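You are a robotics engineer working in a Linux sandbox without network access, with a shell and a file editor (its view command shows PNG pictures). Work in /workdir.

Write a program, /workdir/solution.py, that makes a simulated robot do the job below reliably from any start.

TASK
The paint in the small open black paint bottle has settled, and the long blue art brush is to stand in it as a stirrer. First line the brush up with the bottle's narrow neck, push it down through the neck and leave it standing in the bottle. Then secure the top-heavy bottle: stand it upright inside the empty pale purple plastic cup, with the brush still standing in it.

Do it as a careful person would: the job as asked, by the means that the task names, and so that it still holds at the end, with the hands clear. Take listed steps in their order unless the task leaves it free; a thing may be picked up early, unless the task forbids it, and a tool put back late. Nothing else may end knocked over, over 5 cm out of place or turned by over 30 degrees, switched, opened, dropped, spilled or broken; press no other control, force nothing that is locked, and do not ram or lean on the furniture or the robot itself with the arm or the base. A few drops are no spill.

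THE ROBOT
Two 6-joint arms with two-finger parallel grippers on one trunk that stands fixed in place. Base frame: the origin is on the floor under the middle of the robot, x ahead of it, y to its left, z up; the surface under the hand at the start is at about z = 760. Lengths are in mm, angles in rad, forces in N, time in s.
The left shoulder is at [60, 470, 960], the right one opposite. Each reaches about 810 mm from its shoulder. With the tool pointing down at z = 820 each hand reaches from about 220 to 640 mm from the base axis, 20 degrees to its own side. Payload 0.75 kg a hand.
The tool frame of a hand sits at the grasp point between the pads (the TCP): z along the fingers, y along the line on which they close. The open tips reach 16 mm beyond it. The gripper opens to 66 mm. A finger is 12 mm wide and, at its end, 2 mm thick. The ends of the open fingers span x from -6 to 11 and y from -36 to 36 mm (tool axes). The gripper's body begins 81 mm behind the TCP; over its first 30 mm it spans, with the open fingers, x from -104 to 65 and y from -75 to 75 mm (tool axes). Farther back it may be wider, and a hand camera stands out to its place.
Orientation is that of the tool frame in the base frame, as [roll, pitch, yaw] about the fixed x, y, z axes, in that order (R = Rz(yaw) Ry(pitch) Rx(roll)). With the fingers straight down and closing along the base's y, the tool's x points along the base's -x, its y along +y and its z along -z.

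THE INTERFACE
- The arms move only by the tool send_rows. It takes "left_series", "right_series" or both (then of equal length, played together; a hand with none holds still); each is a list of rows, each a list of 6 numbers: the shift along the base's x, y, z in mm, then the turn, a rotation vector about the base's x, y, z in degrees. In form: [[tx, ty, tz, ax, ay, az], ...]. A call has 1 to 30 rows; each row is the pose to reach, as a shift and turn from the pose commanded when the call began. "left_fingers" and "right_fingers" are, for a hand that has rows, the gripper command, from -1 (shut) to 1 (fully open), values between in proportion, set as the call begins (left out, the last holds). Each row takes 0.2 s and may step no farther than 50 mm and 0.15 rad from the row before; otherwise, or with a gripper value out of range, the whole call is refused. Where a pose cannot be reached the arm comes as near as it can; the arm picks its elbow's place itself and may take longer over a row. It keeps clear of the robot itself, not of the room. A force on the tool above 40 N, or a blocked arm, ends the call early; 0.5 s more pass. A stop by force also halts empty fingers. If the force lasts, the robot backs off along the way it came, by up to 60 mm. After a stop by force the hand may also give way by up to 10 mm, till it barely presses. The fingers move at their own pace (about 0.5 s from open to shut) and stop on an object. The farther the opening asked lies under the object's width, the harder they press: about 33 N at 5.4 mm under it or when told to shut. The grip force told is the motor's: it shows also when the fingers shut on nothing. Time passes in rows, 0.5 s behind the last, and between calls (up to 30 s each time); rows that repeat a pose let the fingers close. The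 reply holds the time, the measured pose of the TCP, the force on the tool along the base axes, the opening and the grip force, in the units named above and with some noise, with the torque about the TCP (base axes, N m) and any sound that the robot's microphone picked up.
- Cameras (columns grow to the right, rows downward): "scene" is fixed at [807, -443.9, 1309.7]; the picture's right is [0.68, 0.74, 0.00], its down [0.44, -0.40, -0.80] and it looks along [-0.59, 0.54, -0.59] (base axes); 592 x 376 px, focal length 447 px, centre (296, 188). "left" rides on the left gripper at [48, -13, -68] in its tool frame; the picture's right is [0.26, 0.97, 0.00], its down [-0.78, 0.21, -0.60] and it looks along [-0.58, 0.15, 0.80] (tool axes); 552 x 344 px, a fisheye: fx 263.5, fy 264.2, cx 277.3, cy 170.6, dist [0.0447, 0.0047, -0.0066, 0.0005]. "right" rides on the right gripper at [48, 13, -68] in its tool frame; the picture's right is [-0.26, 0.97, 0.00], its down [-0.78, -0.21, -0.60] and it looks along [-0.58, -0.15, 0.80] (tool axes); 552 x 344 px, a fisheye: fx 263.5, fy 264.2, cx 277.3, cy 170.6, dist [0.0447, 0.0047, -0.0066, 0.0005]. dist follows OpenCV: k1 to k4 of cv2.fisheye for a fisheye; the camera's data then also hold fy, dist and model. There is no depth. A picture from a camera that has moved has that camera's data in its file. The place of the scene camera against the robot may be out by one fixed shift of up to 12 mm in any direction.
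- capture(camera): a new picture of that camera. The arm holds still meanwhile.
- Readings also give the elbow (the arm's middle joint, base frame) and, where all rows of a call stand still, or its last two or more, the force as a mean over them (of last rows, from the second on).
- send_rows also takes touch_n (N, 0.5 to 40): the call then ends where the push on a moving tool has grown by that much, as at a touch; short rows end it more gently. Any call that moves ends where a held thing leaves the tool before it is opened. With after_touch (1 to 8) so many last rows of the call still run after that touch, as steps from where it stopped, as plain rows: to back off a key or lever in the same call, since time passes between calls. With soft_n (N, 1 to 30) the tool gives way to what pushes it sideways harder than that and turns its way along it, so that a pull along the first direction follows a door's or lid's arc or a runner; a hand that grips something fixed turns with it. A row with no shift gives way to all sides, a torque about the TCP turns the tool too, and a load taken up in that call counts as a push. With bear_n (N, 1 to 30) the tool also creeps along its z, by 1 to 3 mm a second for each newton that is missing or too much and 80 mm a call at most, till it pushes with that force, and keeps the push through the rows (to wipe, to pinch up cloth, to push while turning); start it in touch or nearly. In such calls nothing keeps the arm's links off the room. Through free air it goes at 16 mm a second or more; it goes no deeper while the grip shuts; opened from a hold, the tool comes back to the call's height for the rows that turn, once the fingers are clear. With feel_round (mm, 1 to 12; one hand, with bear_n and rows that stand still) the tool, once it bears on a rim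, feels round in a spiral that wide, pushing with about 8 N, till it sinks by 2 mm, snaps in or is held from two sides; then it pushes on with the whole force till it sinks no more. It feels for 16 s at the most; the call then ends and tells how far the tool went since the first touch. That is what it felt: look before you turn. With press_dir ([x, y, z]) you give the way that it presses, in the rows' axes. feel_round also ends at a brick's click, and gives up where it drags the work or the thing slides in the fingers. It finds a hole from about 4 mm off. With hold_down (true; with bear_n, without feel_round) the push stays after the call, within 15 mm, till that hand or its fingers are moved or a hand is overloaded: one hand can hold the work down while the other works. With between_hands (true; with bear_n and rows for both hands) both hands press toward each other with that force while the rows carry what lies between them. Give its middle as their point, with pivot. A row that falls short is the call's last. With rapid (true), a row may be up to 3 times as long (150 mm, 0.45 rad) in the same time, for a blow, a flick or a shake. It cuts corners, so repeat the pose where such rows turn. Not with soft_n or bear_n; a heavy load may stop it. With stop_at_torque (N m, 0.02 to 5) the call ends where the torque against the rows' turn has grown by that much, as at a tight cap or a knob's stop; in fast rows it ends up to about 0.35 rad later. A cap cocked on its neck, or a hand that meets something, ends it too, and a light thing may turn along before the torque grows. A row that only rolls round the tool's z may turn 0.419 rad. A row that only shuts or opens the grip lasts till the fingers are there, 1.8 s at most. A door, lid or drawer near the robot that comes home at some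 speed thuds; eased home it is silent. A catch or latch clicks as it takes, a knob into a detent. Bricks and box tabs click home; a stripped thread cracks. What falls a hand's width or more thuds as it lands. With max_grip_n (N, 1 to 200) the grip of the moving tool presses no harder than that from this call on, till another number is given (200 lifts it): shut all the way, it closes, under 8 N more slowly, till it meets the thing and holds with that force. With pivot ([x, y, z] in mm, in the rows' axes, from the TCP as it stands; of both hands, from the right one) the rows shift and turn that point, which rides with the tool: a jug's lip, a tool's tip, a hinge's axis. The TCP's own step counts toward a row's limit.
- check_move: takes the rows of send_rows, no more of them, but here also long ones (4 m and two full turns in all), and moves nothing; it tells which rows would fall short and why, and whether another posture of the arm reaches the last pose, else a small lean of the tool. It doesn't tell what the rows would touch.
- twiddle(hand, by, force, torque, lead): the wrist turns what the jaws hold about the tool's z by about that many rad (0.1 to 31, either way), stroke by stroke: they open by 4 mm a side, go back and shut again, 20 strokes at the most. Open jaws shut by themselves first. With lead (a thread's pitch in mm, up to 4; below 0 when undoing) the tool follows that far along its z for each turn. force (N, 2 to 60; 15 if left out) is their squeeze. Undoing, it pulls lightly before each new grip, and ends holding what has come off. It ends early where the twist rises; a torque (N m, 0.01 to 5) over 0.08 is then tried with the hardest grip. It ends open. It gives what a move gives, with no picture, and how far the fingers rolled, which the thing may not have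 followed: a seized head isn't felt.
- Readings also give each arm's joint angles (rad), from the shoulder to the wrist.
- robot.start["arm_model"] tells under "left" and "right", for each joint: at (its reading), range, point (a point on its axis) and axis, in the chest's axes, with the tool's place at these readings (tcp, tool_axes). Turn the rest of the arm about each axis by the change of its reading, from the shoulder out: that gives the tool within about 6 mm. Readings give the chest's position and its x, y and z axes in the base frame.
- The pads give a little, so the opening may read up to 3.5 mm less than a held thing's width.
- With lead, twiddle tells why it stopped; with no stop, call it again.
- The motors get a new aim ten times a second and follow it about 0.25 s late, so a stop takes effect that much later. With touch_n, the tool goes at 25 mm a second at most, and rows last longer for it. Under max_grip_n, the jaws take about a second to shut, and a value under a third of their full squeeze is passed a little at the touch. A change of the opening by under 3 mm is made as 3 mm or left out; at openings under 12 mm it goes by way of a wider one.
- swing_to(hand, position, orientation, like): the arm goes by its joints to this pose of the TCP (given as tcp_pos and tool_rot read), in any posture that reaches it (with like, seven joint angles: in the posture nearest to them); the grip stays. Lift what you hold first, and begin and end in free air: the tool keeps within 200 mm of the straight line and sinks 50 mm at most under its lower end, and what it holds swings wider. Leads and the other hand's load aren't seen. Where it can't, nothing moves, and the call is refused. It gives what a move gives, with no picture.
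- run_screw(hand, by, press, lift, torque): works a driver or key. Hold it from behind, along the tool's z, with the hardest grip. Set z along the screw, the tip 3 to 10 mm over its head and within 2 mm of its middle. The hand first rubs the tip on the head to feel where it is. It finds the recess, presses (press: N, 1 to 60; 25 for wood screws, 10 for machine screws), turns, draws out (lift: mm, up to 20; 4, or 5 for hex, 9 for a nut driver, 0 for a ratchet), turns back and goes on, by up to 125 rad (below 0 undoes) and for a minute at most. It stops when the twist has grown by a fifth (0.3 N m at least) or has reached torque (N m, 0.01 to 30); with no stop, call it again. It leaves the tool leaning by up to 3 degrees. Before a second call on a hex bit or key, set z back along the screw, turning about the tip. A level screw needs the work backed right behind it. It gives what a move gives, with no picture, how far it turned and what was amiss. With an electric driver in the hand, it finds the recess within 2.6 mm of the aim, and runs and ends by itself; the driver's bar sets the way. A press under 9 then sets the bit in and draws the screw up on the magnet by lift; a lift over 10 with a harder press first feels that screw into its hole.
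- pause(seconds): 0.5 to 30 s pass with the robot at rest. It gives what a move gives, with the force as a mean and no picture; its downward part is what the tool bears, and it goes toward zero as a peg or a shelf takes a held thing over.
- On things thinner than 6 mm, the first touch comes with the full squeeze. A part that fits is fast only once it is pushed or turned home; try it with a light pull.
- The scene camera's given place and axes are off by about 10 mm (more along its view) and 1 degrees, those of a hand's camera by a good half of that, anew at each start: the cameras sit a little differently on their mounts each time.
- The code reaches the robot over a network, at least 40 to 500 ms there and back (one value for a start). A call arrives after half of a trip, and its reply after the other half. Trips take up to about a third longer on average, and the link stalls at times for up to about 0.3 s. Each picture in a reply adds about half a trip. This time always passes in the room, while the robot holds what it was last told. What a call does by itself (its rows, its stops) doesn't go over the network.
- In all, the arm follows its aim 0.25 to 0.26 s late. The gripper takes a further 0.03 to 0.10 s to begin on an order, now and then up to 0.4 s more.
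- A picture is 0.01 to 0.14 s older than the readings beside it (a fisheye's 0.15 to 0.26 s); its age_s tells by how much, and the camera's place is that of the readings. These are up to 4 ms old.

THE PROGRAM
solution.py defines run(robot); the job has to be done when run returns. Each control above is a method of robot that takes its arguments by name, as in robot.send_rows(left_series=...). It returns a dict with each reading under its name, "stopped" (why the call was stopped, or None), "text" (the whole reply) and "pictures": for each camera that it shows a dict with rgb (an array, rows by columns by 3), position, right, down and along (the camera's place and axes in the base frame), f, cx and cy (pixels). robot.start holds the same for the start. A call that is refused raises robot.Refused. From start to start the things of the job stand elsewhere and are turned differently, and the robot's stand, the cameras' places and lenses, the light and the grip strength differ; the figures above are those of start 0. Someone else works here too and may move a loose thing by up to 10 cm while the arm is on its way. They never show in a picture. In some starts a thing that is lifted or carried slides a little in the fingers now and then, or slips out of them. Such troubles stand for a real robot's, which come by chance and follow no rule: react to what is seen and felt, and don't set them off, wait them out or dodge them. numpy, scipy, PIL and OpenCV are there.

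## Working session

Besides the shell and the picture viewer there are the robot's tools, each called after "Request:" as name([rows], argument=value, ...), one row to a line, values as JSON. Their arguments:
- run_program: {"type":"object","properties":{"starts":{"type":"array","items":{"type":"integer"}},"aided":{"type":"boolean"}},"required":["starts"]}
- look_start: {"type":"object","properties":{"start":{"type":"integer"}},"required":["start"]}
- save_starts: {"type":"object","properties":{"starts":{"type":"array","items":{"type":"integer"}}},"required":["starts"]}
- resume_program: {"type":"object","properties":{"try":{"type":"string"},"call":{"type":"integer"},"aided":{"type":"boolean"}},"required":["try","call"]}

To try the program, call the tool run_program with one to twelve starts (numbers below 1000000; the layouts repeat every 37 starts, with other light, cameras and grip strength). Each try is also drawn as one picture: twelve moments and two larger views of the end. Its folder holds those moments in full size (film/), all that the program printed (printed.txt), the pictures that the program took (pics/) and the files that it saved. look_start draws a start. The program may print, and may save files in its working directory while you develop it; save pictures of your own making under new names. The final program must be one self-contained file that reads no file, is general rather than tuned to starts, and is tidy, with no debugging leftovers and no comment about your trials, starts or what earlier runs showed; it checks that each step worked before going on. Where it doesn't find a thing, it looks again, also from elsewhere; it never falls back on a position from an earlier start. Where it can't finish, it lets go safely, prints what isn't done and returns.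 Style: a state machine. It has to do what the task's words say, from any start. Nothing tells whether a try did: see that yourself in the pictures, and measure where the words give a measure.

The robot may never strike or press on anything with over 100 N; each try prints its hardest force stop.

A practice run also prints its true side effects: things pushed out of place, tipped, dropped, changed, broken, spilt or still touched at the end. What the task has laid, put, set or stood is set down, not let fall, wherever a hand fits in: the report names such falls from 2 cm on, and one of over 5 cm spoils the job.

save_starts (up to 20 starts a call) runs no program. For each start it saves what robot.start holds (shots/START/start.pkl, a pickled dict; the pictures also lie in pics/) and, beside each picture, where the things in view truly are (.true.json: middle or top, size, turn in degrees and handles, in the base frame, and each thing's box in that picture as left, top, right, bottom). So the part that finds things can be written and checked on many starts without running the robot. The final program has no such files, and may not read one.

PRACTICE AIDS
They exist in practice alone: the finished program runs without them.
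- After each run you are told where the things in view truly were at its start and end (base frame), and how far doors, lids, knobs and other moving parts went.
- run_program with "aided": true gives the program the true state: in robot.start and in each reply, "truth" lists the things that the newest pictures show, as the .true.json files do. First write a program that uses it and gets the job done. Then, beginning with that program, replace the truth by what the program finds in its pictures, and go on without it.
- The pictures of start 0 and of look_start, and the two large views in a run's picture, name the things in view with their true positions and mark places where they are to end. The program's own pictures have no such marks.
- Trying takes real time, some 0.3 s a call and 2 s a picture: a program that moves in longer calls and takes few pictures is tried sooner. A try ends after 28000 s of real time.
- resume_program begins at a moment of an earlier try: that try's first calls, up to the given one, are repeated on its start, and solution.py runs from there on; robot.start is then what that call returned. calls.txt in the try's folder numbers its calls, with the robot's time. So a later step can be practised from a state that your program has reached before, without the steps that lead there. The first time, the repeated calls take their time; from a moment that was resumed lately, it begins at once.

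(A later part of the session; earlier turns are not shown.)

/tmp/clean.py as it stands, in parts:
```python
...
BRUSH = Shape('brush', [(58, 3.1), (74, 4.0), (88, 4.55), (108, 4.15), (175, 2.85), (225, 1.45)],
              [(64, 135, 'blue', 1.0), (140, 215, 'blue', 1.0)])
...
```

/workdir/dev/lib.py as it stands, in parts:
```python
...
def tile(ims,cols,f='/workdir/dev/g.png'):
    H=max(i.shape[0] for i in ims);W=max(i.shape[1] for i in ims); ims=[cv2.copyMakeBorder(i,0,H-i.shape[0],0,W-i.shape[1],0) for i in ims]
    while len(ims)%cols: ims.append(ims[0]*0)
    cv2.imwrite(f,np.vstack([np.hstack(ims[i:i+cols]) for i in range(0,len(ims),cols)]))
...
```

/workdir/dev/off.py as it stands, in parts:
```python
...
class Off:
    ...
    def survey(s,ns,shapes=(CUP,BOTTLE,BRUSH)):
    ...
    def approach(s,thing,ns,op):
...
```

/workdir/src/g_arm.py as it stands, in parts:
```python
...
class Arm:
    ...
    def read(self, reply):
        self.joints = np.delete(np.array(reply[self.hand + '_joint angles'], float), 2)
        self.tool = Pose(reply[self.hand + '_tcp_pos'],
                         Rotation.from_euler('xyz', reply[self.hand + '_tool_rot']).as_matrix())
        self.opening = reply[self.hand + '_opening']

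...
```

View /workdir/dev/g.png

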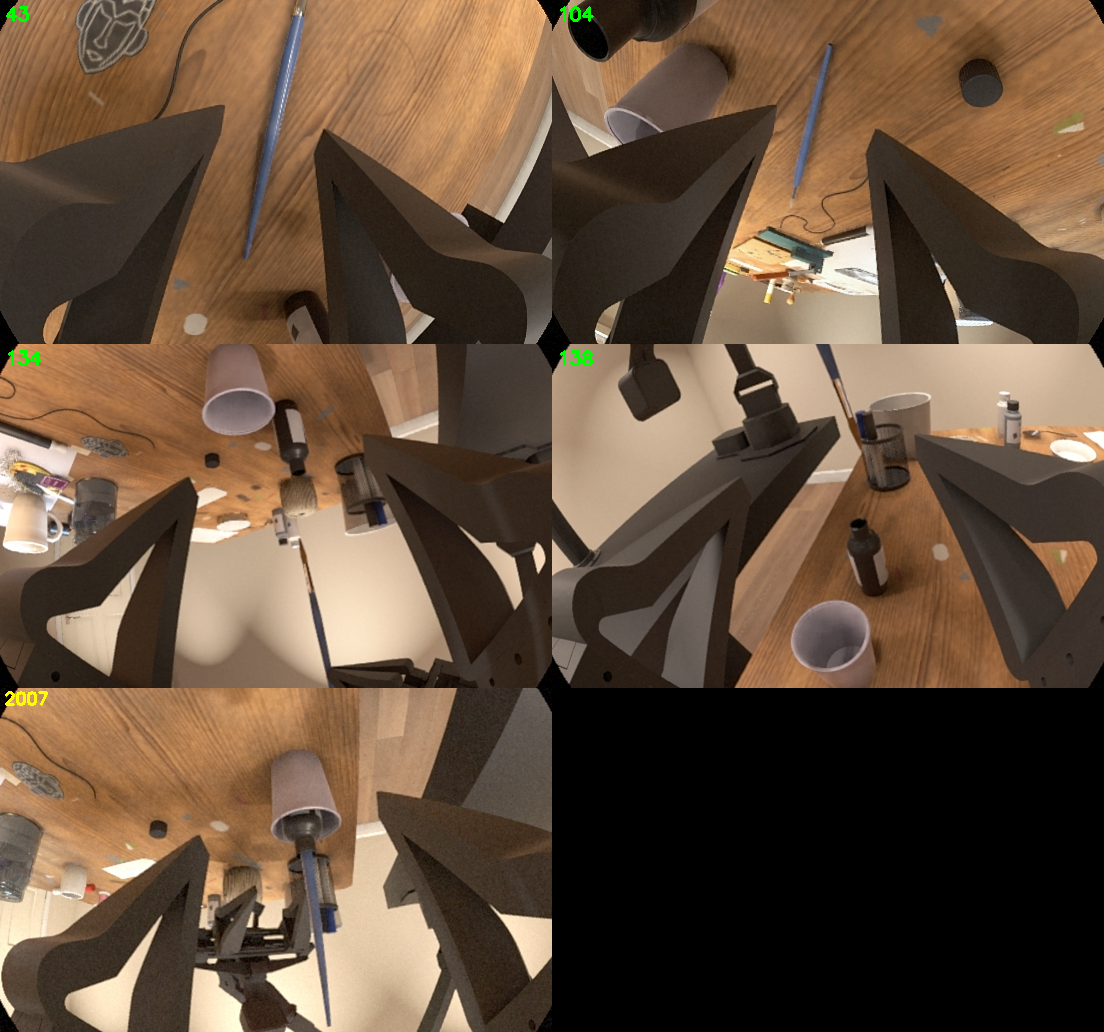

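```bash
cd /workdir && cat > dev/t45.py <<'EOF'
exec(open('/workdir/dev/off.py').read())
O=Off('042_start2012')
f=O.survey([7,9,14,17,24,27,32,34,38]); ims=O.approach(f[BRUSH],[43],32.)
tile([cv2.resize(ims[0],None,fx=2,fy=2)],1)
EOF
python dev/t45.py
```

```text
survey [('cup', [377.0, 18.0], 61), ('bottle', [376.0, 120.0], -64), ('brush', [476.0, 19.0], 112)]
43 [468.16  20.15 764.7 ] sup 0.87 err [ 0.21 -0.03 -7.94] [ 6.03  2.23 -0.08] tcp at height 122
```

View /workdir/dev/g.png

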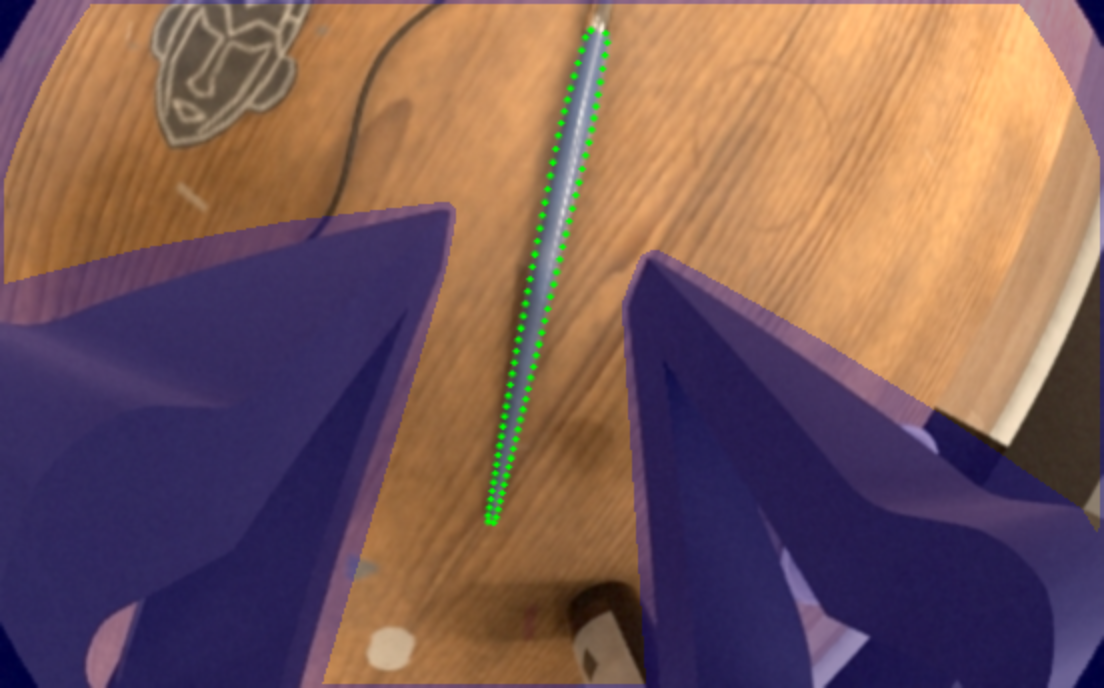

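```bash
cd /workdir
cmp solution.py bak/solution_041.py && echo identical; grep -n -i -E "truth|open\(|pickle|debug|trial|start [0-9]|imwrite|time\.sleep" solution.py; python -m pyflakes solution.py 2>&1 | head
```

```text
identical
python3.13: No module named pyflakes
```

Request:
run_program(starts=[2013,2014,2015,2016,2017,2018,2019])

```text
start 2013: the program ran to its end; ended at 248 s after 186 calls; force stops 0; side effects: none; picture: runs/044_start2013/film.png
truly, at the start (base frame, mm): art brush middle [399.0, -199.0, 765.0], turned 44.0 degrees; paint black top [500.0, -34.0, 764.0], turned 62.0 degrees; black paint bottle middle [500.0, -34.0, 808.0], turned 62.0 degrees; lilac cup top [370.0, 63.0, 764.0], turned -88.0 degrees; black lacing cord middle [560.0, -155.0, 761.0]; marker pen cap middle [342.0, 288.0, 877.0], turned 90.0 degrees; marker pen cap middle [327.0, 302.0, 877.0], turned 90.0 degrees; plastic cup middle [370.0, 63.0, 797.0], turned -88.0 degrees; punch lever middle [593.0, -320.0, 826.0], turned to -0.0 degrees (shut 0.0, open 24.0); awl middle [618.0, -192.0, 767.0], turned -93.0 degrees; mask cut-out middle [595.0, -55.0, 761.0], turned -180.0 degrees; marker pen middle [342.0, 288.0, 827.0], turned 90.0 degrees; marker pen middle [327.0, 302.0, 827.0], turned 90.0 degrees; lever punch middle [602.0, -320.0, 782.0], turned 90.0 degrees; pen pot middle [350.0, 310.0, 809.0], turned 90.0 degrees; lid middle [520.0, 90.0, 768.0], turned 90.0 degrees
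truly, at the end (base frame, mm): art brush middle [370.0, 65.0, 881.0], turned 176.0 degrees; paint black top [369.0, 65.0, 768.0], turned 83.0 degrees; black paint bottle middle [369.0, 65.0, 812.0], turned 83.0 degrees; lilac cup top [370.0, 63.0, 764.0], turned -88.0 degrees; marker pen cap middle [327.0, 302.0, 877.0], turned 90.0 degrees; marker pen cap middle [342.0, 288.0, 877.0], turned 90.0 degrees; slop tub middle [370.0, 450.0, 817.0], turned 90.0 degrees; marker pen middle [327.0, 302.0, 827.0], turned 90.0 degrees; marker pen middle [342.0, 288.0, 827.0], turned 90.0 degrees; pen pot middle [350.0, 310.0, 809.0], turned 90.0 degrees; lid middle [600.0, 490.0, 852.0], turned 90.0 degrees; punch lever middle [593.0, -320.0, 826.0], turned to -0.0 degrees (shut 0.0, open 24.0); grey paint bottle middle [600.0, 420.0, 808.0], turned 90.0 degrees
truly, parts that move: punch lever turns from 0 (shut) to 24 (open) degrees: -0 at the start, -0 to -0 on the way, -0 at the end
The brush stands in the bottle, and the bottle stands in the cup.

start 2014: the program ran to its end; ended at 229 s after 184 calls; force stops 0; side effects: none; picture: runs/044_start2014/film.png
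truly, at the start (base frame, mm): art brush middle [436.0, -209.0, 765.0], turned -115.0 degrees; paint black top [385.0, 94.0, 764.0], turned 58.0 degrees; black paint bottle middle [385.0, 94.0, 808.0], turned 58.0 degrees; lilac cup top [349.0, 16.0, 764.0], turned -4.0 degrees; marker pen cap middle [342.0, 288.0, 877.0], turned 90.0 degrees; marker pen cap middle [327.0, 302.0, 877.0], turned 90.0 degrees; plastic cup middle [349.0, 16.0, 797.0], turned -4.0 degrees; marker pen middle [342.0, 288.0, 827.0], turned 90.0 degrees; marker pen middle [327.0, 302.0, 827.0], turned 90.0 degrees; pen pot middle [350.0, 310.0, 809.0], turned 90.0 degrees; ball of twine middle [480.0, 300.0, 795.0], turned 90.0 degrees; lid middle [520.0, 90.0, 768.0], turned 90.0 degrees; black lacing cord middle [560.0, -155.0, 761.0]; slop tub middle [370.0, 450.0, 817.0], turned 90.0 degrees; mask cut-out middle [595.0, -55.0, 761.0], turned -180.0 degrees; awl middle [618.0, -192.0, 767.0], turned -93.0 degrees
truly, at the end (base frame, mm): art brush middle [345.0, 16.0, 880.0], turned -2.0 degrees; paint black top [349.0, 16.0, 768.0], turned 60.0 degrees; black paint bottle middle [349.0, 16.0, 812.0], turned 60.0 degrees; lilac cup top [349.0, 16.0, 764.0], turned -4.0 degrees; marker pen cap middle [327.0, 302.0, 877.0], turned 90.0 degrees; marker pen cap middle [342.0, 288.0, 877.0], turned 90.0 degrees; slop tub middle [370.0, 450.0, 817.0], turned 90.0 degrees; marker pen middle [342.0, 288.0, 827.0], turned 90.0 degrees; pen pot middle [350.0, 310.0, 809.0], turned 90.0 degrees; ball of twine middle [480.0, 300.0, 795.0], turned 90.0 degrees; punch lever middle [593.0, -320.0, 826.0], turned to -0.0 degrees (shut 0.0, open 24.0); grey paint bottle middle [600.0, 420.0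, 808.0], turned 90.0 degrees
truly, parts that move: punch lever turns from 0 (shut) to 24 (open) degrees: -0 at the start, -0 to -0 on the way, -0 at the end; punch pin slides from 0 (shut) to 6 (open) mm: -0 at the start, -0 to -0 on the way, -0 at the end
The brush stands in the bottle, and the bottle stands in the cup.

start 2015: the program ran to its end; ended at 307 s after 184 calls; force stops 0; side effects: none; picture: runs/044_start2015/film.png
truly, at the start (base frame, mm): art brush middle [384.0, -42.0, 765.0], turned 33.0 degrees; paint black top [494.0, 123.0, 764.0], turned -20.0 degrees; black paint bottle middle [494.0, 123.0, 808.0], turned -20.0 degrees; lilac cup top [381.0, 176.0, 764.0], turned 44.0 degrees; marker pen cap middle [342.0, 438.0, 877.0], turned 90.0 degrees; plastic cup middle [381.0, 176.0, 797.0], turned 44.0 degrees; marker pen cap middle [327.0, 452.0, 877.0], turned 90.0 degrees; marker pen middle [342.0, 438.0, 827.0], turned 90.0 degrees; marker pen middle [327.0, 452.0, 827.0], turned 90.0 degrees; lid middle [520.0, 240.0, 768.0], turned 90.0 degrees; pen pot middle [350.0, 460.0, 809.0], turned 90.0 degrees; ball of twine middle [480.0, 450.0, 795.0], turned 90.0 degrees; mask cut-out middle [595.0, 95.0, 761.0], turned -180.0 degrees; punch lever middle [593.0, -170.0, 826.0], turned to -0.0 degrees (shut 0.0, open 24.0); black lacing cord middle [560.0, -5.0, 761.0]; slop tub middle [370.0, 600.0, 817.0], turned 90.0 degrees
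truly, at the end (base frame, mm): art brush middle [377.0, 178.0, 880.0], turned -45.0 degrees; paint black top [381.0, 175.0, 768.0], turned -50.0 degrees; black paint bottle middle [381.0, 175.0, 812.0], turned -50.0 degrees; lilac cup top [381.0, 176.0, 764.0], turned 44.0 degrees; pen pot middle [350.0, 460.0, 809.0], turned 90.0 degrees; ball of twine middle [480.0, 450.0, 795.0], turned 90.0 degrees; plastic cup middle [381.0, 176.0, 797.0], turned 44.0 degrees
truly, parts that move: punch lever turns from 0 (shut) to 24 (open) degrees: -0 at the start, -0 to -0 on the way, -0 at the end; punch pin slides from 0 (shut) to 6 (open) mm: -0 at the start, -0 to -0 on the way, -0 at the end
The brush stands in the bottle, and the bottle stands in the cup.

start 2016: the program ran to its end; ended at 336 s after 241 calls; force stops 0; side effects: none; picture: runs/044_start2016/film.png
truly, at the start (base frame, mm): art brush middle [420.0, -51.0, 765.0], turned 1.0 degrees; paint black top [461.0, 91.0, 764.0], turned -29.0 degrees; black paint bottle middle [461.0, 91.0, 808.0], turned -29.0 degrees; lilac cup top [322.0, 76.0, 764.0], turned -35.0 degrees; marker pen cap middle [342.0, 338.0, 877.0], turned 90.0 degrees; marker pen cap middle [327.0, 352.0, 877.0], turned 90.0 degrees; marker pen middle [342.0, 338.0, 827.0], turned 90.0 degrees; marker pen middle [327.0, 352.0, 827.0], turned 90.0 degrees; pen pot middle [350.0, 360.0, 809.0], turned 90.0 degrees; ball of twine middle [480.0, 350.0, 795.0], turned 90.0 degrees; plastic cup middle [322.0, 76.0, 797.0], turned -35.0 degrees; slop tub middle [370.0, 500.0, 817.0], turned 90.0 degrees; lid middle [520.0, 140.0, 768.0], turned 90.0 degrees; black lacing cord middle [560.0, -105.0, 761.0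]; punch lever middle [593.0, -270.0, 826.0], turned to -0.0 degrees (shut 0.0, open 24.0); grey paint bottle middle [600.0, 470.0, 808.0], turned 90.0 degrees
truly, at the end (base frame, mm): art brush middle [322.0, 72.0, 880.0], turned 109.0 degrees; paint black top [321.0, 75.0, 768.0], turned -56.0 degrees; black paint bottle middle [321.0, 75.0, 812.0], turned -56.0 degrees; lilac cup top [322.0, 76.0, 764.0], turned -36.0 degrees; marker pen cap middle [327.0, 352.0, 877.0], turned 90.0 degrees; marker pen cap middle [342.0, 338.0, 877.0], turned 90.0 degrees; marker pen middle [327.0, 352.0, 827.0], turned 90.0 degrees; marker pen middle [342.0, 338.0, 827.0], turned 90.0 degrees; pen pot middle [350.0, 360.0, 809.0], turned 90.0 degrees; punch lever middle [593.0, -270.0, 826.0], turned to -0.0 degrees (shut 0.0, open 24.0)
truly, parts that move: punch lever turns from 0 (shut) to 24 (open) degrees: -0 at the start, -0 to -0 on the way, -0 at the end; punch pin slides from 0 (shut) to 6 (open) mm: -0 at the start, -0 to -0 on the way, -0 at the end
pick_brush: the brush has slipped out of the fingers
The brush stands in the bottle, and the bottle stands in the cup.

start 2017: the program ran to its end; ended at 256 s after 182 calls; force stops 0; side effects: none; picture: runs/044_start2017/film.png
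truly, at the start (base frame, mm): art brush middle [470.0, -62.0, 765.0], turned -76.0 degrees; paint black top [416.0, 136.0, 764.0], turned 148.0 degrees; black paint bottle middle [416.0, 136.0, 808.0], turned 148.0 degrees; lilac cup top [328.0, 38.0, 764.0], turned 34.0 degrees; marker pen cap middle [342.0, 338.0, 877.0], turned 90.0 degrees; marker pen cap middle [327.0, 352.0, 877.0], turned 90.0 degrees; marker pen middle [342.0, 338.0, 827.0], turned 90.0 degrees; marker pen middle [327.0, 352.0, 827.0], turned 90.0 degrees; plastic cup middle [328.0, 38.0, 797.0], turned 34.0 degrees; pen pot middle [350.0, 360.0, 809.0], turned 90.0 degrees; ball of twine middle [480.0, 350.0, 795.0], turned 90.0 degrees; lid middle [520.0, 140.0, 768.0], turned 90.0 degrees; black lacing cord middle [560.0, -105.0, 761.0]; slop tub middle [370.0, 500.0, 817.0], turned 90.0 degrees; punch lever middle [593.0, -270.0, 826.0], turned to -0.0 degrees (shut 0.0, open 24.0); mask cut-out middle [595.0, -5.0, 761.0], turned -180.0 degrees
truly, at the end (base frame, mm): art brush middle [329.0, 32.0, 881.0], turned 82.0 degrees; paint black top [329.0, 35.0, 768.0], turned 145.0 degrees; black paint bottle middle [329.0, 35.0, 812.0], turned 145.0 degrees; lilac cup top [328.0, 38.0, 764.0], turned 34.0 degrees; marker pen cap middle [327.0, 352.0, 877.0], turned 90.0 degrees; marker pen cap middle [342.0, 338.0, 877.0], turned 90.0 degrees; marker pen middle [342.0, 338.0, 827.0], turned 90.0 degrees; slop tub middle [370.0, 500.0, 817.0], turned 90.0 degrees; pen pot middle [350.0, 360.0, 809.0], turned 90.0 degrees; ball of twine middle [480.0, 350.0, 795.0], turned 90.0 degrees; lid middle [600.0, 470.0, 852.0], turned 90.0 degrees; grey paint bottle middle [600.0, 470.0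, 808.0], turned 90.0 degrees; punch lever middle [593.0, -270.0, 826.0], turned to -0.0 degrees (shut 0.0, open 24.0); white paint bottle middle [600.0, 540.0, 808.0], turned 90.0 degrees
truly, parts that move: punch lever turns from 0 (shut) to 24 (open) degrees: -0 at the start, -0 to -0 on the way, -0 at the end
The brush stands in the bottle, and the bottle stands in the cup.

start 2018: the program ran to its end; ended at 233 s after 180 calls; force stops 0; side effects: none; picture: runs/044_start2018/film.png
truly, at the start (base frame, mm): art brush middle [394.0, -180.0, 765.0], turned -29.0 degrees; paint black top [477.0, 85.0, 764.0], turned -102.0 degrees; black paint bottle middle [477.0, 85.0, 808.0], turned -102.0 degrees; lilac cup top [433.0, -28.0, 764.0], turned 18.0 degrees; marker pen cap middle [342.0, 238.0, 877.0], turned 90.0 degrees; marker pen cap middle [327.0, 252.0, 877.0], turned 90.0 degrees; marker pen middle [342.0, 238.0, 827.0], turned 90.0 degrees; marker pen middle [327.0, 252.0, 827.0], turned 90.0 degrees; plastic cup middle [433.0, -28.0, 797.0], turned 18.0 degrees; pen pot middle [350.0, 260.0, 809.0], turned 90.0 degrees; ball of twine middle [480.0, 250.0, 795.0], turned 90.0 degrees; black lacing cord middle [560.0, -205.0, 761.0]; mask cut-out middle [595.0, -105.0, 761.0], turned -180.0 degrees; slop tub middle [370.0, 400.0, 817.0], turned 90.0 degrees; lid middle [520.0, 40.0, 768.0], turned 90.0 degrees; awl middle [618.0, -242.0, 767.0], turned -93.0 degrees
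truly, at the end (base frame, mm): art brush middle [434.0, -29.0, 881.0], turned 34.0 degrees; paint black top [437.0, -28.0, 768.0], turned -118.0 degrees; black paint bottle middle [437.0, -28.0, 812.0], turned -118.0 degrees; lilac cup top [433.0, -28.0, 764.0], turned 18.0 degrees; marker pen cap middle [327.0, 252.0, 877.0], turned 90.0 degrees; marker pen cap middle [342.0, 238.0, 877.0], turned 90.0 degrees; slop tub middle [370.0, 400.0, 817.0], turned 90.0 degrees; marker pen middle [342.0, 238.0, 827.0], turned 90.0 degrees; pen pot middle [350.0, 260.0, 809.0], turned 90.0 degrees; lid middle [600.0, 440.0, 852.0], turned 90.0 degrees; lid middle [600.0, 370.0, 852.0], turned 90.0 degrees; ball of twine middle [480.0, 250.0, 795.0], turned 90.0 degrees; punch lever middle [593.0, -370.0, 826.0], turned to -0.0 degrees (shut 0.0, open 24.0); white paint bottle middle [600.0, 440.0, 808.0], turned 90.0 degrees; grey paint bottle middle [600.0, 370.0, 808.0], turned 90.0 degrees
truly, parts that move: punch lever turns from 0 (shut) to 24 (open) degrees: -0 at the start, -0 to -0 on the way, -0 at the end; punch pin slides from 0 (shut) to 6 (open) mm: -0 at the start, -0 to -0 on the way, -0 at the end
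The brush stands in the bottle, and the bottle stands in the cup.

start 2019: the program ran to its end; ended at 248 s after 184 calls; force stops 0; side effects: none; picture: runs/044_start2019/film.png
truly, at the start (base frame, mm): art brush middle [421.0, 3.0, 765.0], turned -94.0 degrees; paint black top [486.0, -72.0, 764.0], turned -151.0 degrees; black paint bottle middle [486.0, -72.0, 808.0], turned -151.0 degrees; lilac cup top [300.0, 73.0, 764.0], turned -47.0 degrees; punch lever middle [593.0, -270.0, 826.0], turned to -0.0 degrees (shut 0.0, open 24.0); plastic cup middle [300.0, 73.0, 797.0], turned -47.0 degrees; lever punch middle [602.0, -270.0, 782.0], turned 90.0 degrees; black lacing cord middle [560.0, -105.0, 761.0]; awl middle [618.0, -142.0, 767.0], turned -93.0 degrees; marker pen cap middle [342.0, 338.0, 877.0], turned 90.0 degrees; marker pen cap middle [327.0, 352.0, 877.0], turned 90.0 degrees; cork piercing mat middle [595.0, -435.0, 764.0], turned 90.0 degrees; marker pen middle [342.0, 338.0, 827.0], turned 90.0 degrees; marker pen middle [327.0, 352.0, 827.0], turned 90.0 degrees; mask cut-out middle [595.0, -5.0, 761.0], turned -180.0 degrees; lid middle [520.0, 140.0, 768.0], turned 90.0 degrees
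truly, at the end (base frame, mm): art brush middle [297.0, 75.0, 881.0], turned -70.0 degrees; paint black top [297.0, 72.0, 768.0], turned -92.0 degrees; black paint bottle middle [297.0, 72.0, 812.0], turned -92.0 degrees; lilac cup top [298.0, 72.0, 764.0], turned -47.0 degrees; marker pen cap middle [327.0, 352.0, 877.0], turned 90.0 degrees; marker pen cap middle [342.0, 338.0, 877.0], turned 90.0 degrees; marker pen middle [327.0, 352.0, 827.0], turned 90.0 degrees; marker pen middle [342.0, 338.0, 827.0], turned 90.0 degrees; slop tub middle [370.0, 500.0, 817.0], turned 90.0 degrees; pen pot middle [350.0, 360.0, 809.0], turned 90.0 degrees; ball of twine middle [480.0, 350.0, 795.0], turned 90.0 degrees; lid middle [600.0, 470.0, 852.0], turned 90.0 degrees; lid middle [600.0, 540.0, 852.0], turned 90.0 degrees; grey paint bottle middle [600.0, 470.0, 808.0], turned 90.0 degrees; punch lever middle [593.0, -270.0, 826.0], turned to -0.0 degrees (shut 0.0, open 24.0); white paint bottle middle [600.0, 540.0, 808.0], turned 90.0 degrees
truly, parts that move: punch lever turns from 0 (shut) to 24 (open) degrees: -0 at the start, -0 to -0 on the way, -0 at the end; punch pin slides from 0 (shut) to 6 (open) mm: -0 at the start, -0 to -0 on the way, -0 at the end
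The brush stands in the bottle, and the bottle stands in the cup.
```

Request:
run_program(starts=[2020,2021,2034,2035,2036,2037])

```text
start 2020: the program ran to its end; ended at 240 s after 178 calls; force stops 0; side effects: none; picture: runs/045_start2020/film.png
truly, at the start (base frame, mm): art brush middle [420.0, -110.0, 765.0], turned 178.0 degrees; paint black top [496.0, 63.0, 764.0], turned -170.0 degrees; black paint bottle middle [496.0, 63.0, 808.0], turned -170.0 degrees; lilac cup top [339.0, -11.0, 764.0], turned 0.0 degrees; marker pen cap middle [392.0, 388.0, 877.0], turned 90.0 degrees; plastic cup middle [339.0, -11.0, 797.0], turned 0.0 degrees; marker pen cap middle [377.0, 402.0, 877.0], turned 90.0 degrees; marker pen middle [392.0, 388.0, 827.0], turned 90.0 degrees; marker pen middle [377.0, 402.0, 827.0], turned 90.0 degrees; punch lever middle [643.0, -220.0, 826.0], turned to -0.0 degrees (shut 0.0, open 24.0); pen pot middle [400.0, 410.0, 809.0], turned 90.0 degrees; black lacing cord middle [610.0, -55.0, 761.0]; lid middle [570.0, 190.0, 768.0], turned 90.0 degrees; lever punch middle [652.0, -220.0, 782.0], turned 90.0 degrees; ball of twine middle [530.0, 400.0, 795.0], turned 90.0 degrees; awl middle [668.0, -92.0, 767.0], turned -93.0 degrees
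truly, at the end (base frame, mm): art brush middle [339.0, -15.0, 881.0], turned 27.0 degrees; paint black top [341.0, -14.0, 768.0], turned 148.0 degrees; black paint bottle middle [341.0, -14.0, 812.0], turned 148.0 degrees; lilac cup top [339.0, -11.0, 764.0], turned 0.0 degrees; marker pen cap middle [377.0, 402.0, 877.0], turned 90.0 degrees; marker pen cap middle [392.0, 388.0, 877.0], turned 90.0 degrees; marker pen middle [377.0, 402.0, 827.0], turned 90.0 degrees; marker pen middle [392.0, 388.0, 827.0], turned 90.0 degrees; pen pot middle [400.0, 410.0, 809.0], turned 90.0 degrees; slop tub middle [420.0, 550.0, 817.0], turned 90.0 degrees; ball of twine middle [530.0, 400.0, 795.0], turned 90.0 degrees; lid middle [650.0, 520.0, 852.0], turned 90.0 degrees
truly, parts that move: punch lever turns from 0 (shut) to 24 (open) degrees: -0 at the start, -0 to -0 on the way, -0 at the end; punch pin slides from 0 (shut) to 6 (open) mm: -0 at the start, -0 to -0 on the way, -0 at the end
The brush stands in the bottle, and the bottle stands in the cup.

start 2021: the program ran to its end; ended at 326 s after 235 calls; force stops 0; side effects: none; picture: runs/045_start2021/film.png
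truly, at the start (base frame, mm): art brush middle [376.0, -169.0, 765.0], turned 109.0 degrees; paint black top [506.0, 50.0, 764.0], turned 41.0 degrees; black paint bottle middle [506.0, 50.0, 808.0], turned 41.0 degrees; lilac cup top [330.0, -4.0, 764.0], turned 63.0 degrees; punch lever middle [593.0, -270.0, 826.0], turned to -0.0 degrees (shut 0.0, open 24.0); black lacing cord middle [560.0, -105.0, 761.0]; lever punch middle [602.0, -270.0, 782.0], turned 90.0 degrees; plastic cup middle [330.0, -4.0, 797.0], turned 63.0 degrees; awl middle [618.0, -142.0, 767.0], turned -93.0 degrees; marker pen cap middle [342.0, 338.0, 877.0], turned 90.0 degrees; marker pen cap middle [327.0, 352.0, 877.0], turned 90.0 degrees; mask cut-out middle [595.0, -5.0, 761.0], turned -180.0 degrees; cork piercing mat middle [595.0, -435.0, 764.0], turned 90.0 degrees; marker pen middle [342.0, 338.0, 827.0], turned 90.0 degrees; marker pen middle [327.0, 352.0, 827.0], turned 90.0 degrees; pen pot middle [350.0, 360.0, 809.0], turned 90.0 degrees
truly, at the end (base frame, mm): art brush middle [332.0, -3.0, 880.0], turned 24.0 degrees; paint black top [335.0, -2.0, 768.0], turned 69.0 degrees; black paint bottle middle [335.0, -2.0, 812.0], turned 69.0 degrees; lilac cup top [331.0, -4.0, 764.0], turned 63.0 degrees; marker pen cap middle [327.0, 352.0, 877.0], turned 90.0 degrees; marker pen cap middle [342.0, 338.0, 877.0], turned 90.0 degrees; marker pen middle [327.0, 352.0, 827.0], turned 90.0 degrees; marker pen middle [342.0, 338.0, 827.0], turned 90.0 degrees; slop tub middle [370.0, 500.0, 817.0], turned 90.0 degrees; pen pot middle [350.0, 360.0, 809.0], turned 90.0 degrees; ball of twine middle [480.0, 350.0, 795.0], turned 90.0 degrees; lid middle [600.0, 470.0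, 852.0], turned 90.0 degrees; lid middle [600.0, 540.0, 852.0], turned 90.0 degrees; grey paint bottle middle [600.0, 470.0, 808.0], turned 90.0 degrees; punch lever middle [593.0, -270.0, 826.0], turned to -0.0 degrees (shut 0.0, open 24.0); white paint bottle middle [600.0, 540.0, 808.0], turned 90.0 degrees
truly, parts that move: punch lever turns from 0 (shut) to 24 (open) degrees: -0 at the start, -0 to -0 on the way, -0 at the end
lift_bottle: the bottle has moved
The brush stands in the bottle, and the bottle stands in the cup.

start 2034: the program ran to its end; ended at 290 s after 220 calls; force stops 0; side effects: none; picture: runs/045_start2034/film.png
truly, at the start (base frame, mm): art brush middle [489.0, -110.0, 765.0], turned -107.0 degrees; paint black top [490.0, 80.0, 764.0], turned -7.0 degrees; black paint bottle middle [490.0, 80.0, 808.0], turned -7.0 degrees; lilac cup top [383.0, 142.0, 764.0], turned -133.0 degrees; plastic cup middle [383.0, 142.0, 797.0], turned -133.0 degrees; marker pen cap middle [392.0, 388.0, 877.0], turned 90.0 degrees; marker pen cap middle [377.0, 402.0, 877.0], turned 90.0 degrees; marker pen middle [392.0, 388.0, 827.0], turned 90.0 degrees; marker pen middle [377.0, 402.0, 827.0], turned 90.0 degrees; punch lever middle [643.0, -220.0, 826.0], turned to -0.0 degrees (shut 0.0, open 24.0); pen pot middle [400.0, 410.0, 809.0], turned 90.0 degrees; black lacing cord middle [610.0, -54.0, 761.0]; lid middle [570.0, 190.0, 768.0], turned 90.0 degrees; awl middle [668.0, -92.0, 767.0], turned -93.0 degrees; lever punch middle [652.0, -220.0, 782.0], turned 90.0 degrees; ball of twine middle [530.0, 400.0, 795.0], turned 90.0 degrees
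truly, at the end (base frame, mm): art brush middle [384.0, 141.0, 881.0], turned -16.0 degrees; paint black top [385.0, 140.0, 768.0], turned -26.0 degrees; black paint bottle middle [385.0, 140.0, 812.0], turned -26.0 degrees; lilac cup top [383.0, 142.0, 764.0], turned -133.0 degrees; marker pen cap middle [377.0, 402.0, 877.0], turned 90.0 degrees; marker pen cap middle [392.0, 388.0, 877.0], turned 90.0 degrees; marker pen middle [377.0, 402.0, 827.0], turned 90.0 degrees; marker pen middle [392.0, 388.0, 827.0], turned 90.0 degrees; pen pot middle [400.0, 410.0, 809.0], turned 90.0 degrees; slop tub middle [420.0, 550.0, 817.0], turned 90.0 degrees; ball of twine middle [530.0, 400.0, 795.0], turned 90.0 degrees; plastic cup middle [383.0, 142.0, 797.0], turned -133.0 degrees; lid middle [650.0, 520.0, 852.0], turned 90.0 degrees
truly, parts that move: punch lever turns from 0 (shut) to 24 (open) degrees: -0 at the start, -0 to -0 on the way, -0 at the end; punch pin slides from 0 (shut) to 6 (open) mm: -0 at the start, -0 to -0 on the way, -0 at the end
pick_brush: the brush is not where it was expected
The brush stands in the bottle, and the bottle stands in the cup.

start 2035: the program ran to its end; ended at 253 s after 173 calls; force stops 0; side effects: none; picture: runs/045_start2035/film.png
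truly, at the start (base frame, mm): art brush middle [449.0, -134.0, 765.0], turned -69.0 degrees; paint black top [450.0, 191.0, 764.0], turned 84.0 degrees; black paint bottle middle [450.0, 191.0, 808.0], turned 84.0 degrees; lilac cup top [413.0, 37.0, 764.0], turned -160.0 degrees; marker pen cap middle [342.0, 338.0, 877.0], turned 90.0 degrees; marker pen cap middle [327.0, 352.0, 877.0], turned 90.0 degrees; plastic cup middle [413.0, 37.0, 797.0], turned -160.0 degrees; marker pen middle [342.0, 338.0, 827.0], turned 90.0 degrees; marker pen middle [327.0, 352.0, 827.0], turned 90.0 degrees; pen pot middle [350.0, 360.0, 809.0], turned 90.0 degrees; ball of twine middle [480.0, 350.0, 795.0], turned 90.0 degrees; black lacing cord middle [560.0, -105.0, 761.0]; punch lever middle [593.0, -270.0, 826.0], turned to -0.0 degrees (shut 0.0, open 24.0); lid middle [520.0, 140.0, 768.0], turned 90.0 degrees; slop tub middle [370.0, 500.0, 817.0], turned 90.0 degrees; mask cut-out middle [595.0, -5.0, 761.0], turned -180.0 degrees
truly, at the end (base frame, mm): art brush middle [411.0, 36.0, 881.0], turned -16.0 degrees; paint black top [413.0, 36.0, 768.0], turned 43.0 degrees; black paint bottle middle [413.0, 36.0, 812.0], turned 43.0 degrees; lilac cup top [413.0, 37.0, 764.0], turned -160.0 degrees; marker pen cap middle [327.0, 352.0, 877.0], turned 90.0 degrees; marker pen cap middle [342.0, 338.0, 877.0], turned 90.0 degrees; marker pen middle [327.0, 352.0, 827.0], turned 90.0 degrees; marker pen middle [342.0, 338.0, 827.0], turned 90.0 degrees; slop tub middle [370.0, 500.0, 817.0], turned 90.0 degrees; pen pot middle [350.0, 360.0, 809.0], turned 90.0 degrees; ball of twine middle [480.0, 350.0, 795.0], turned 90.0 degrees; lid middle [600.0, 470.0,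 852.0], turned 90.0 degrees; lid middle [600.0, 540.0, 852.0], turned 90.0 degrees; grey paint bottle middle [600.0, 470.0, 808.0], turned 90.0 degrees; punch lever middle [593.0, -270.0, 826.0], turned to -0.0 degrees (shut 0.0, open 24.0); white paint bottle middle [600.0, 540.0, 808.0], turned 90.0 degrees
truly, parts that move: punch lever turns from 0 (shut) to 24 (open) degrees: -0 at the start, -0 to -0 on the way, -0 at the end; punch pin slides from 0 (shut) to 6 (open) mm: -0 at the start, -0 to -0 on the way, -0 at the end
The brush stands in the bottle, and the bottle stands in the cup.

start 2036: the program ran to its end; ended at 276 s after 176 calls; force stops 0; side effects: none; picture: runs/045_start2036/film.png
truly, at the start (base frame, mm): art brush middle [473.0, -234.0, 765.0], turned -80.0 degrees; paint black top [428.0, 118.0, 764.0], turned -64.0 degrees; black paint bottle middle [428.0, 118.0, 808.0], turned -64.0 degrees; lilac cup top [373.0, -53.0, 764.0], turned 140.0 degrees; marker pen cap middle [342.0, 338.0, 877.0], turned 90.0 degrees; lid middle [520.0, 140.0, 768.0], turned 90.0 degrees; plastic cup middle [373.0, -53.0, 797.0], turned 140.0 degrees; marker pen cap middle [327.0, 352.0, 877.0], turned 90.0 degrees; marker pen middle [342.0, 338.0, 827.0], turned 90.0 degrees; marker pen middle [327.0, 352.0, 827.0], turned 90.0 degrees; pen pot middle [350.0, 360.0, 809.0], turned 90.0 degrees; ball of twine middle [480.0, 350.0, 795.0], turned 90.0 degrees; mask cut-out middle [595.0, -5.0, 761.0], turned -180.0 degrees; black lacing cord middle [560.0, -105.0, 761.0]; blank tag middle [660.0, 245.0, 761.0], turned 90.0 degrees; punch lever middle [593.0, -270.0, 826.0], turned to -0.0 degrees (shut 0.0, open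 24.0)
truly, at the end (base frame, mm): art brush middle [376.0, -56.0, 880.0], turned 114.0 degrees; paint black top [375.0, -53.0, 768.0], turned -25.0 degrees; black paint bottle middle [375.0, -53.0, 812.0], turned -25.0 degrees; lilac cup top [373.0, -53.0, 764.0], turned 140.0 degrees; marker pen cap middle [327.0, 352.0, 877.0], turned 90.0 degrees; marker pen cap middle [342.0, 338.0, 877.0], turned 90.0 degrees; marker pen middle [342.0, 338.0, 827.0], turned 90.0 degrees; slop tub middle [370.0, 500.0, 817.0], turned 90.0 degrees; pen pot middle [350.0, 360.0, 809.0], turned 90.0 degrees; ball of twine middle [480.0, 350.0, 795.0], turned 90.0 degrees; punch lever middle [593.0, -270.0, 826.0], turned to -0.0 degrees (shut 0.0, open 24.0)
truly, parts that move: punch lever turns from 0 (shut) to 24 (open) degrees: -0 at the start, -0 to -0 on the way, -0 at the end; punch pin slides from 0 (shut) to 6 (open) mm: -0 at the start, -0 to -0 on the way, -0 at the end
The brush stands in the bottle, and the bottle stands in the cup.

start 2037: the program ran to its end; ended at 401 s after 239 calls; force stops 0; side effects: none; picture: runs/045_start2037/film.png
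truly, at the start (base frame, mm): art brush middle [482.0, -193.0, 765.0], turned -97.0 degrees; paint black top [500.0, 195.0, 764.0], turned -114.0 degrees; black paint bottle middle [500.0, 195.0, 808.0], turned -114.0 degrees; lilac cup top [397.0, -4.0, 764.0], turned 114.0 degrees; marker pen cap middle [392.0, 388.0, 877.0], turned 90.0 degrees; marker pen cap middle [377.0, 402.0, 877.0], turned 90.0 degrees; marker pen middle [392.0, 388.0, 827.0], turned 90.0 degrees; marker pen middle [377.0, 402.0, 827.0], turned 90.0 degrees; pen pot middle [400.0, 410.0, 809.0], turned 90.0 degrees; lid middle [570.0, 190.0, 768.0], turned 90.0 degrees; plastic cup middle [397.0, -4.0, 797.0], turned 114.0 degrees; ball of twine middle [530.0, 400.0, 795.0], turned 90.0 degrees; mask cut-out middle [645.0, 45.0, 761.0], turned -180.0 degrees; slop tub middle [420.0, 550.0, 817.0], turned 90.0 degrees; blank tag middle [710.0, 295.0, 761.0], turned 90.0 degrees; punch lever middle [643.0, -220.0, 826.0], turned to -0.0 degrees (shut 0.0, open 24.0)
truly, at the end (base frame, mm): art brush middle [398.0, -3.0, 881.0], turned 1.0 degrees; paint black top [401.0, -3.0, 768.0], turned -173.0 degrees; black paint bottle middle [401.0, -3.0, 812.0], turned -173.0 degrees; lilac cup top [397.0, -4.0, 764.0], turned 114.0 degrees; pen pot middle [400.0, 410.0, 809.0], turned 90.0 degrees; slop tub middle [420.0, 550.0, 817.0], turned 90.0 degrees; ball of twine middle [530.0, 400.0, 795.0], turned 90.0 degrees; lid middle [650.0, 520.0, 852.0], turned 90.0 degrees
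truly, parts that move: punch lever turns from 0 (shut) to 24 (open) degrees: -0 at the start, -0 to -0 on the way, -0 at the end; punch pin slides from 0 (shut) to 6 (open) mm: -0 at the start, -0 to -0 on the way, -0 at the end
The brush stands in the bottle, and the bottle stands in the cup.
```

```bash
cd /workdir && python - <<'EOF'
import cv2,glob,numpy as np
ims=[]
for d in sorted(glob.glob('runs/04[45]_*')):
    f=sorted(glob.glob(d+'/pics/*.png'),key=lambda x:int(x.split('/')[-1].split('_')[0]))[-1]
    im=(255*(cv2.imread(f)[:,130:430]/255.)**0.7).astype(np.uint8); im=cv2.resize(im,(256,294))
    cv2.putText(im,d.split('start')[1],(4,16),0,0.55,(0,255,255),2); ims.append(im)
while len(ims)%5: ims.append(ims[0]*0)
cv2.imwrite('dev/g.png',np.vstack([np.hstack(ims[i:i+5]) for i in range(0,len(ims),5)]))
EOF
cmp solution.py runs/045_start2037/solution.py && cmp solution.py runs/041_start1023/solution.py && echo "tested file = final file"
cat runs/04[1245]_*/printed.txt | sort | uniq -c
for m in "slipped" "not where it was" "has moved" "brush does not show\|do not agree"; do echo "$m: $(grep -l "$m" runs/04[1245]_*/printed.txt | sed 's/.*start//;s/\/.*//' | tr '\n' ' ')"; done
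grep -n "^import\|^from\|^def run" solution.py
```

```text
tested file = final file
     37 The brush stands in the bottle, and the bottle stands in the cup.
      6 carry_bottle: the bottle has slipped out of the fingers
      3 lift_bottle: the bottle has moved
      1 line_up: the pictures do not agree on the brush
      1 pick_brush: the brush does not show clearly from here
      1 pick_brush: the brush has slipped out of the fingers
      9 pick_brush: the brush is not where it was expected
slipped: 2002 2003 2016 
not where it was: 1027 1029 1031 2001 2003 2005 2007 2010 2034 
has moved: 2003 2021 
brush does not show\|do not agree: 2012 
7:import copy
8:import itertools
10:import cv2
11:import numpy as np
12:from scipy.ndimage import binary_opening, distance_transform_edt, map_coordinates, maximum_filter
13:from scipy.sparse.csgraph import dijkstra
14:from scipy.spatial.transform import Rotation
1898:def run(robot):
```

View /workdir/dev/g.png

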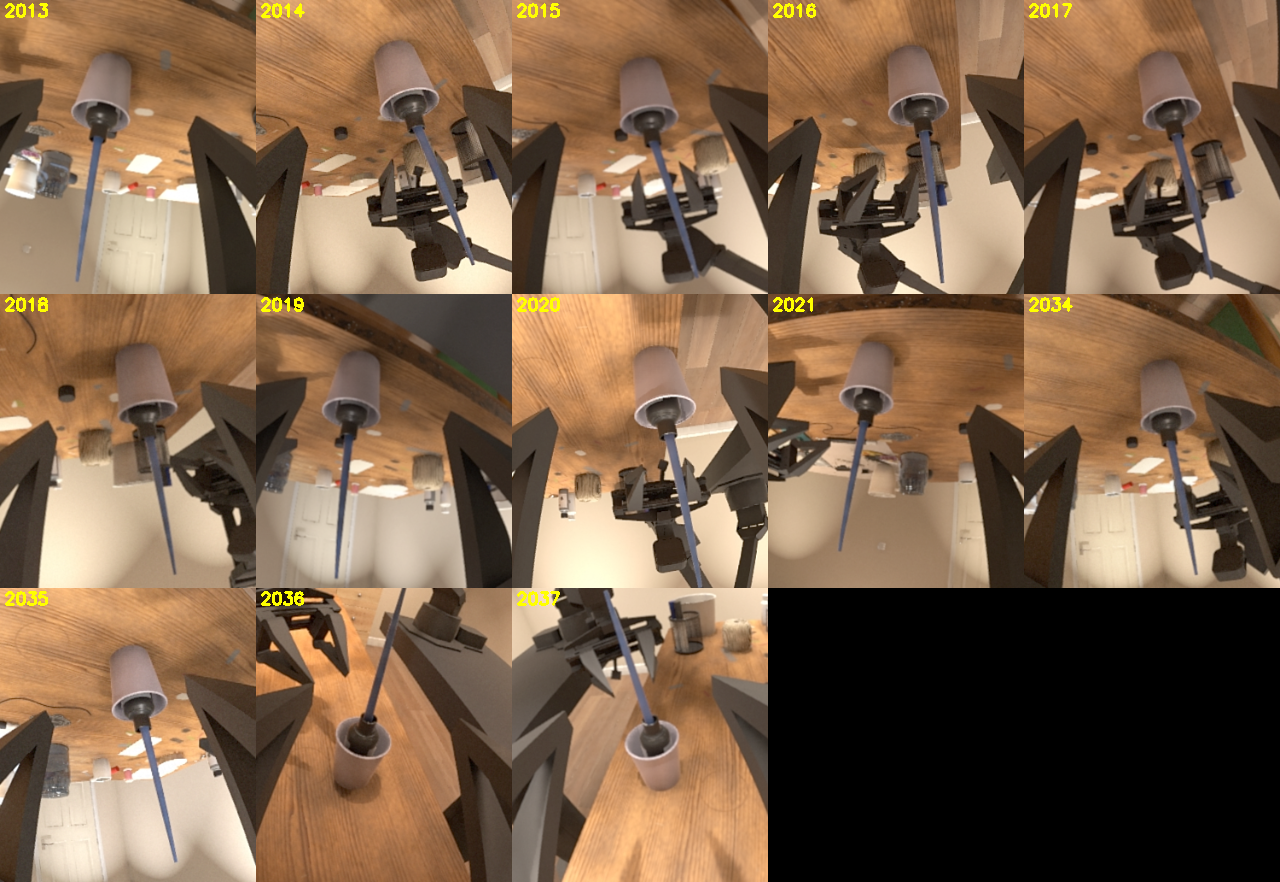

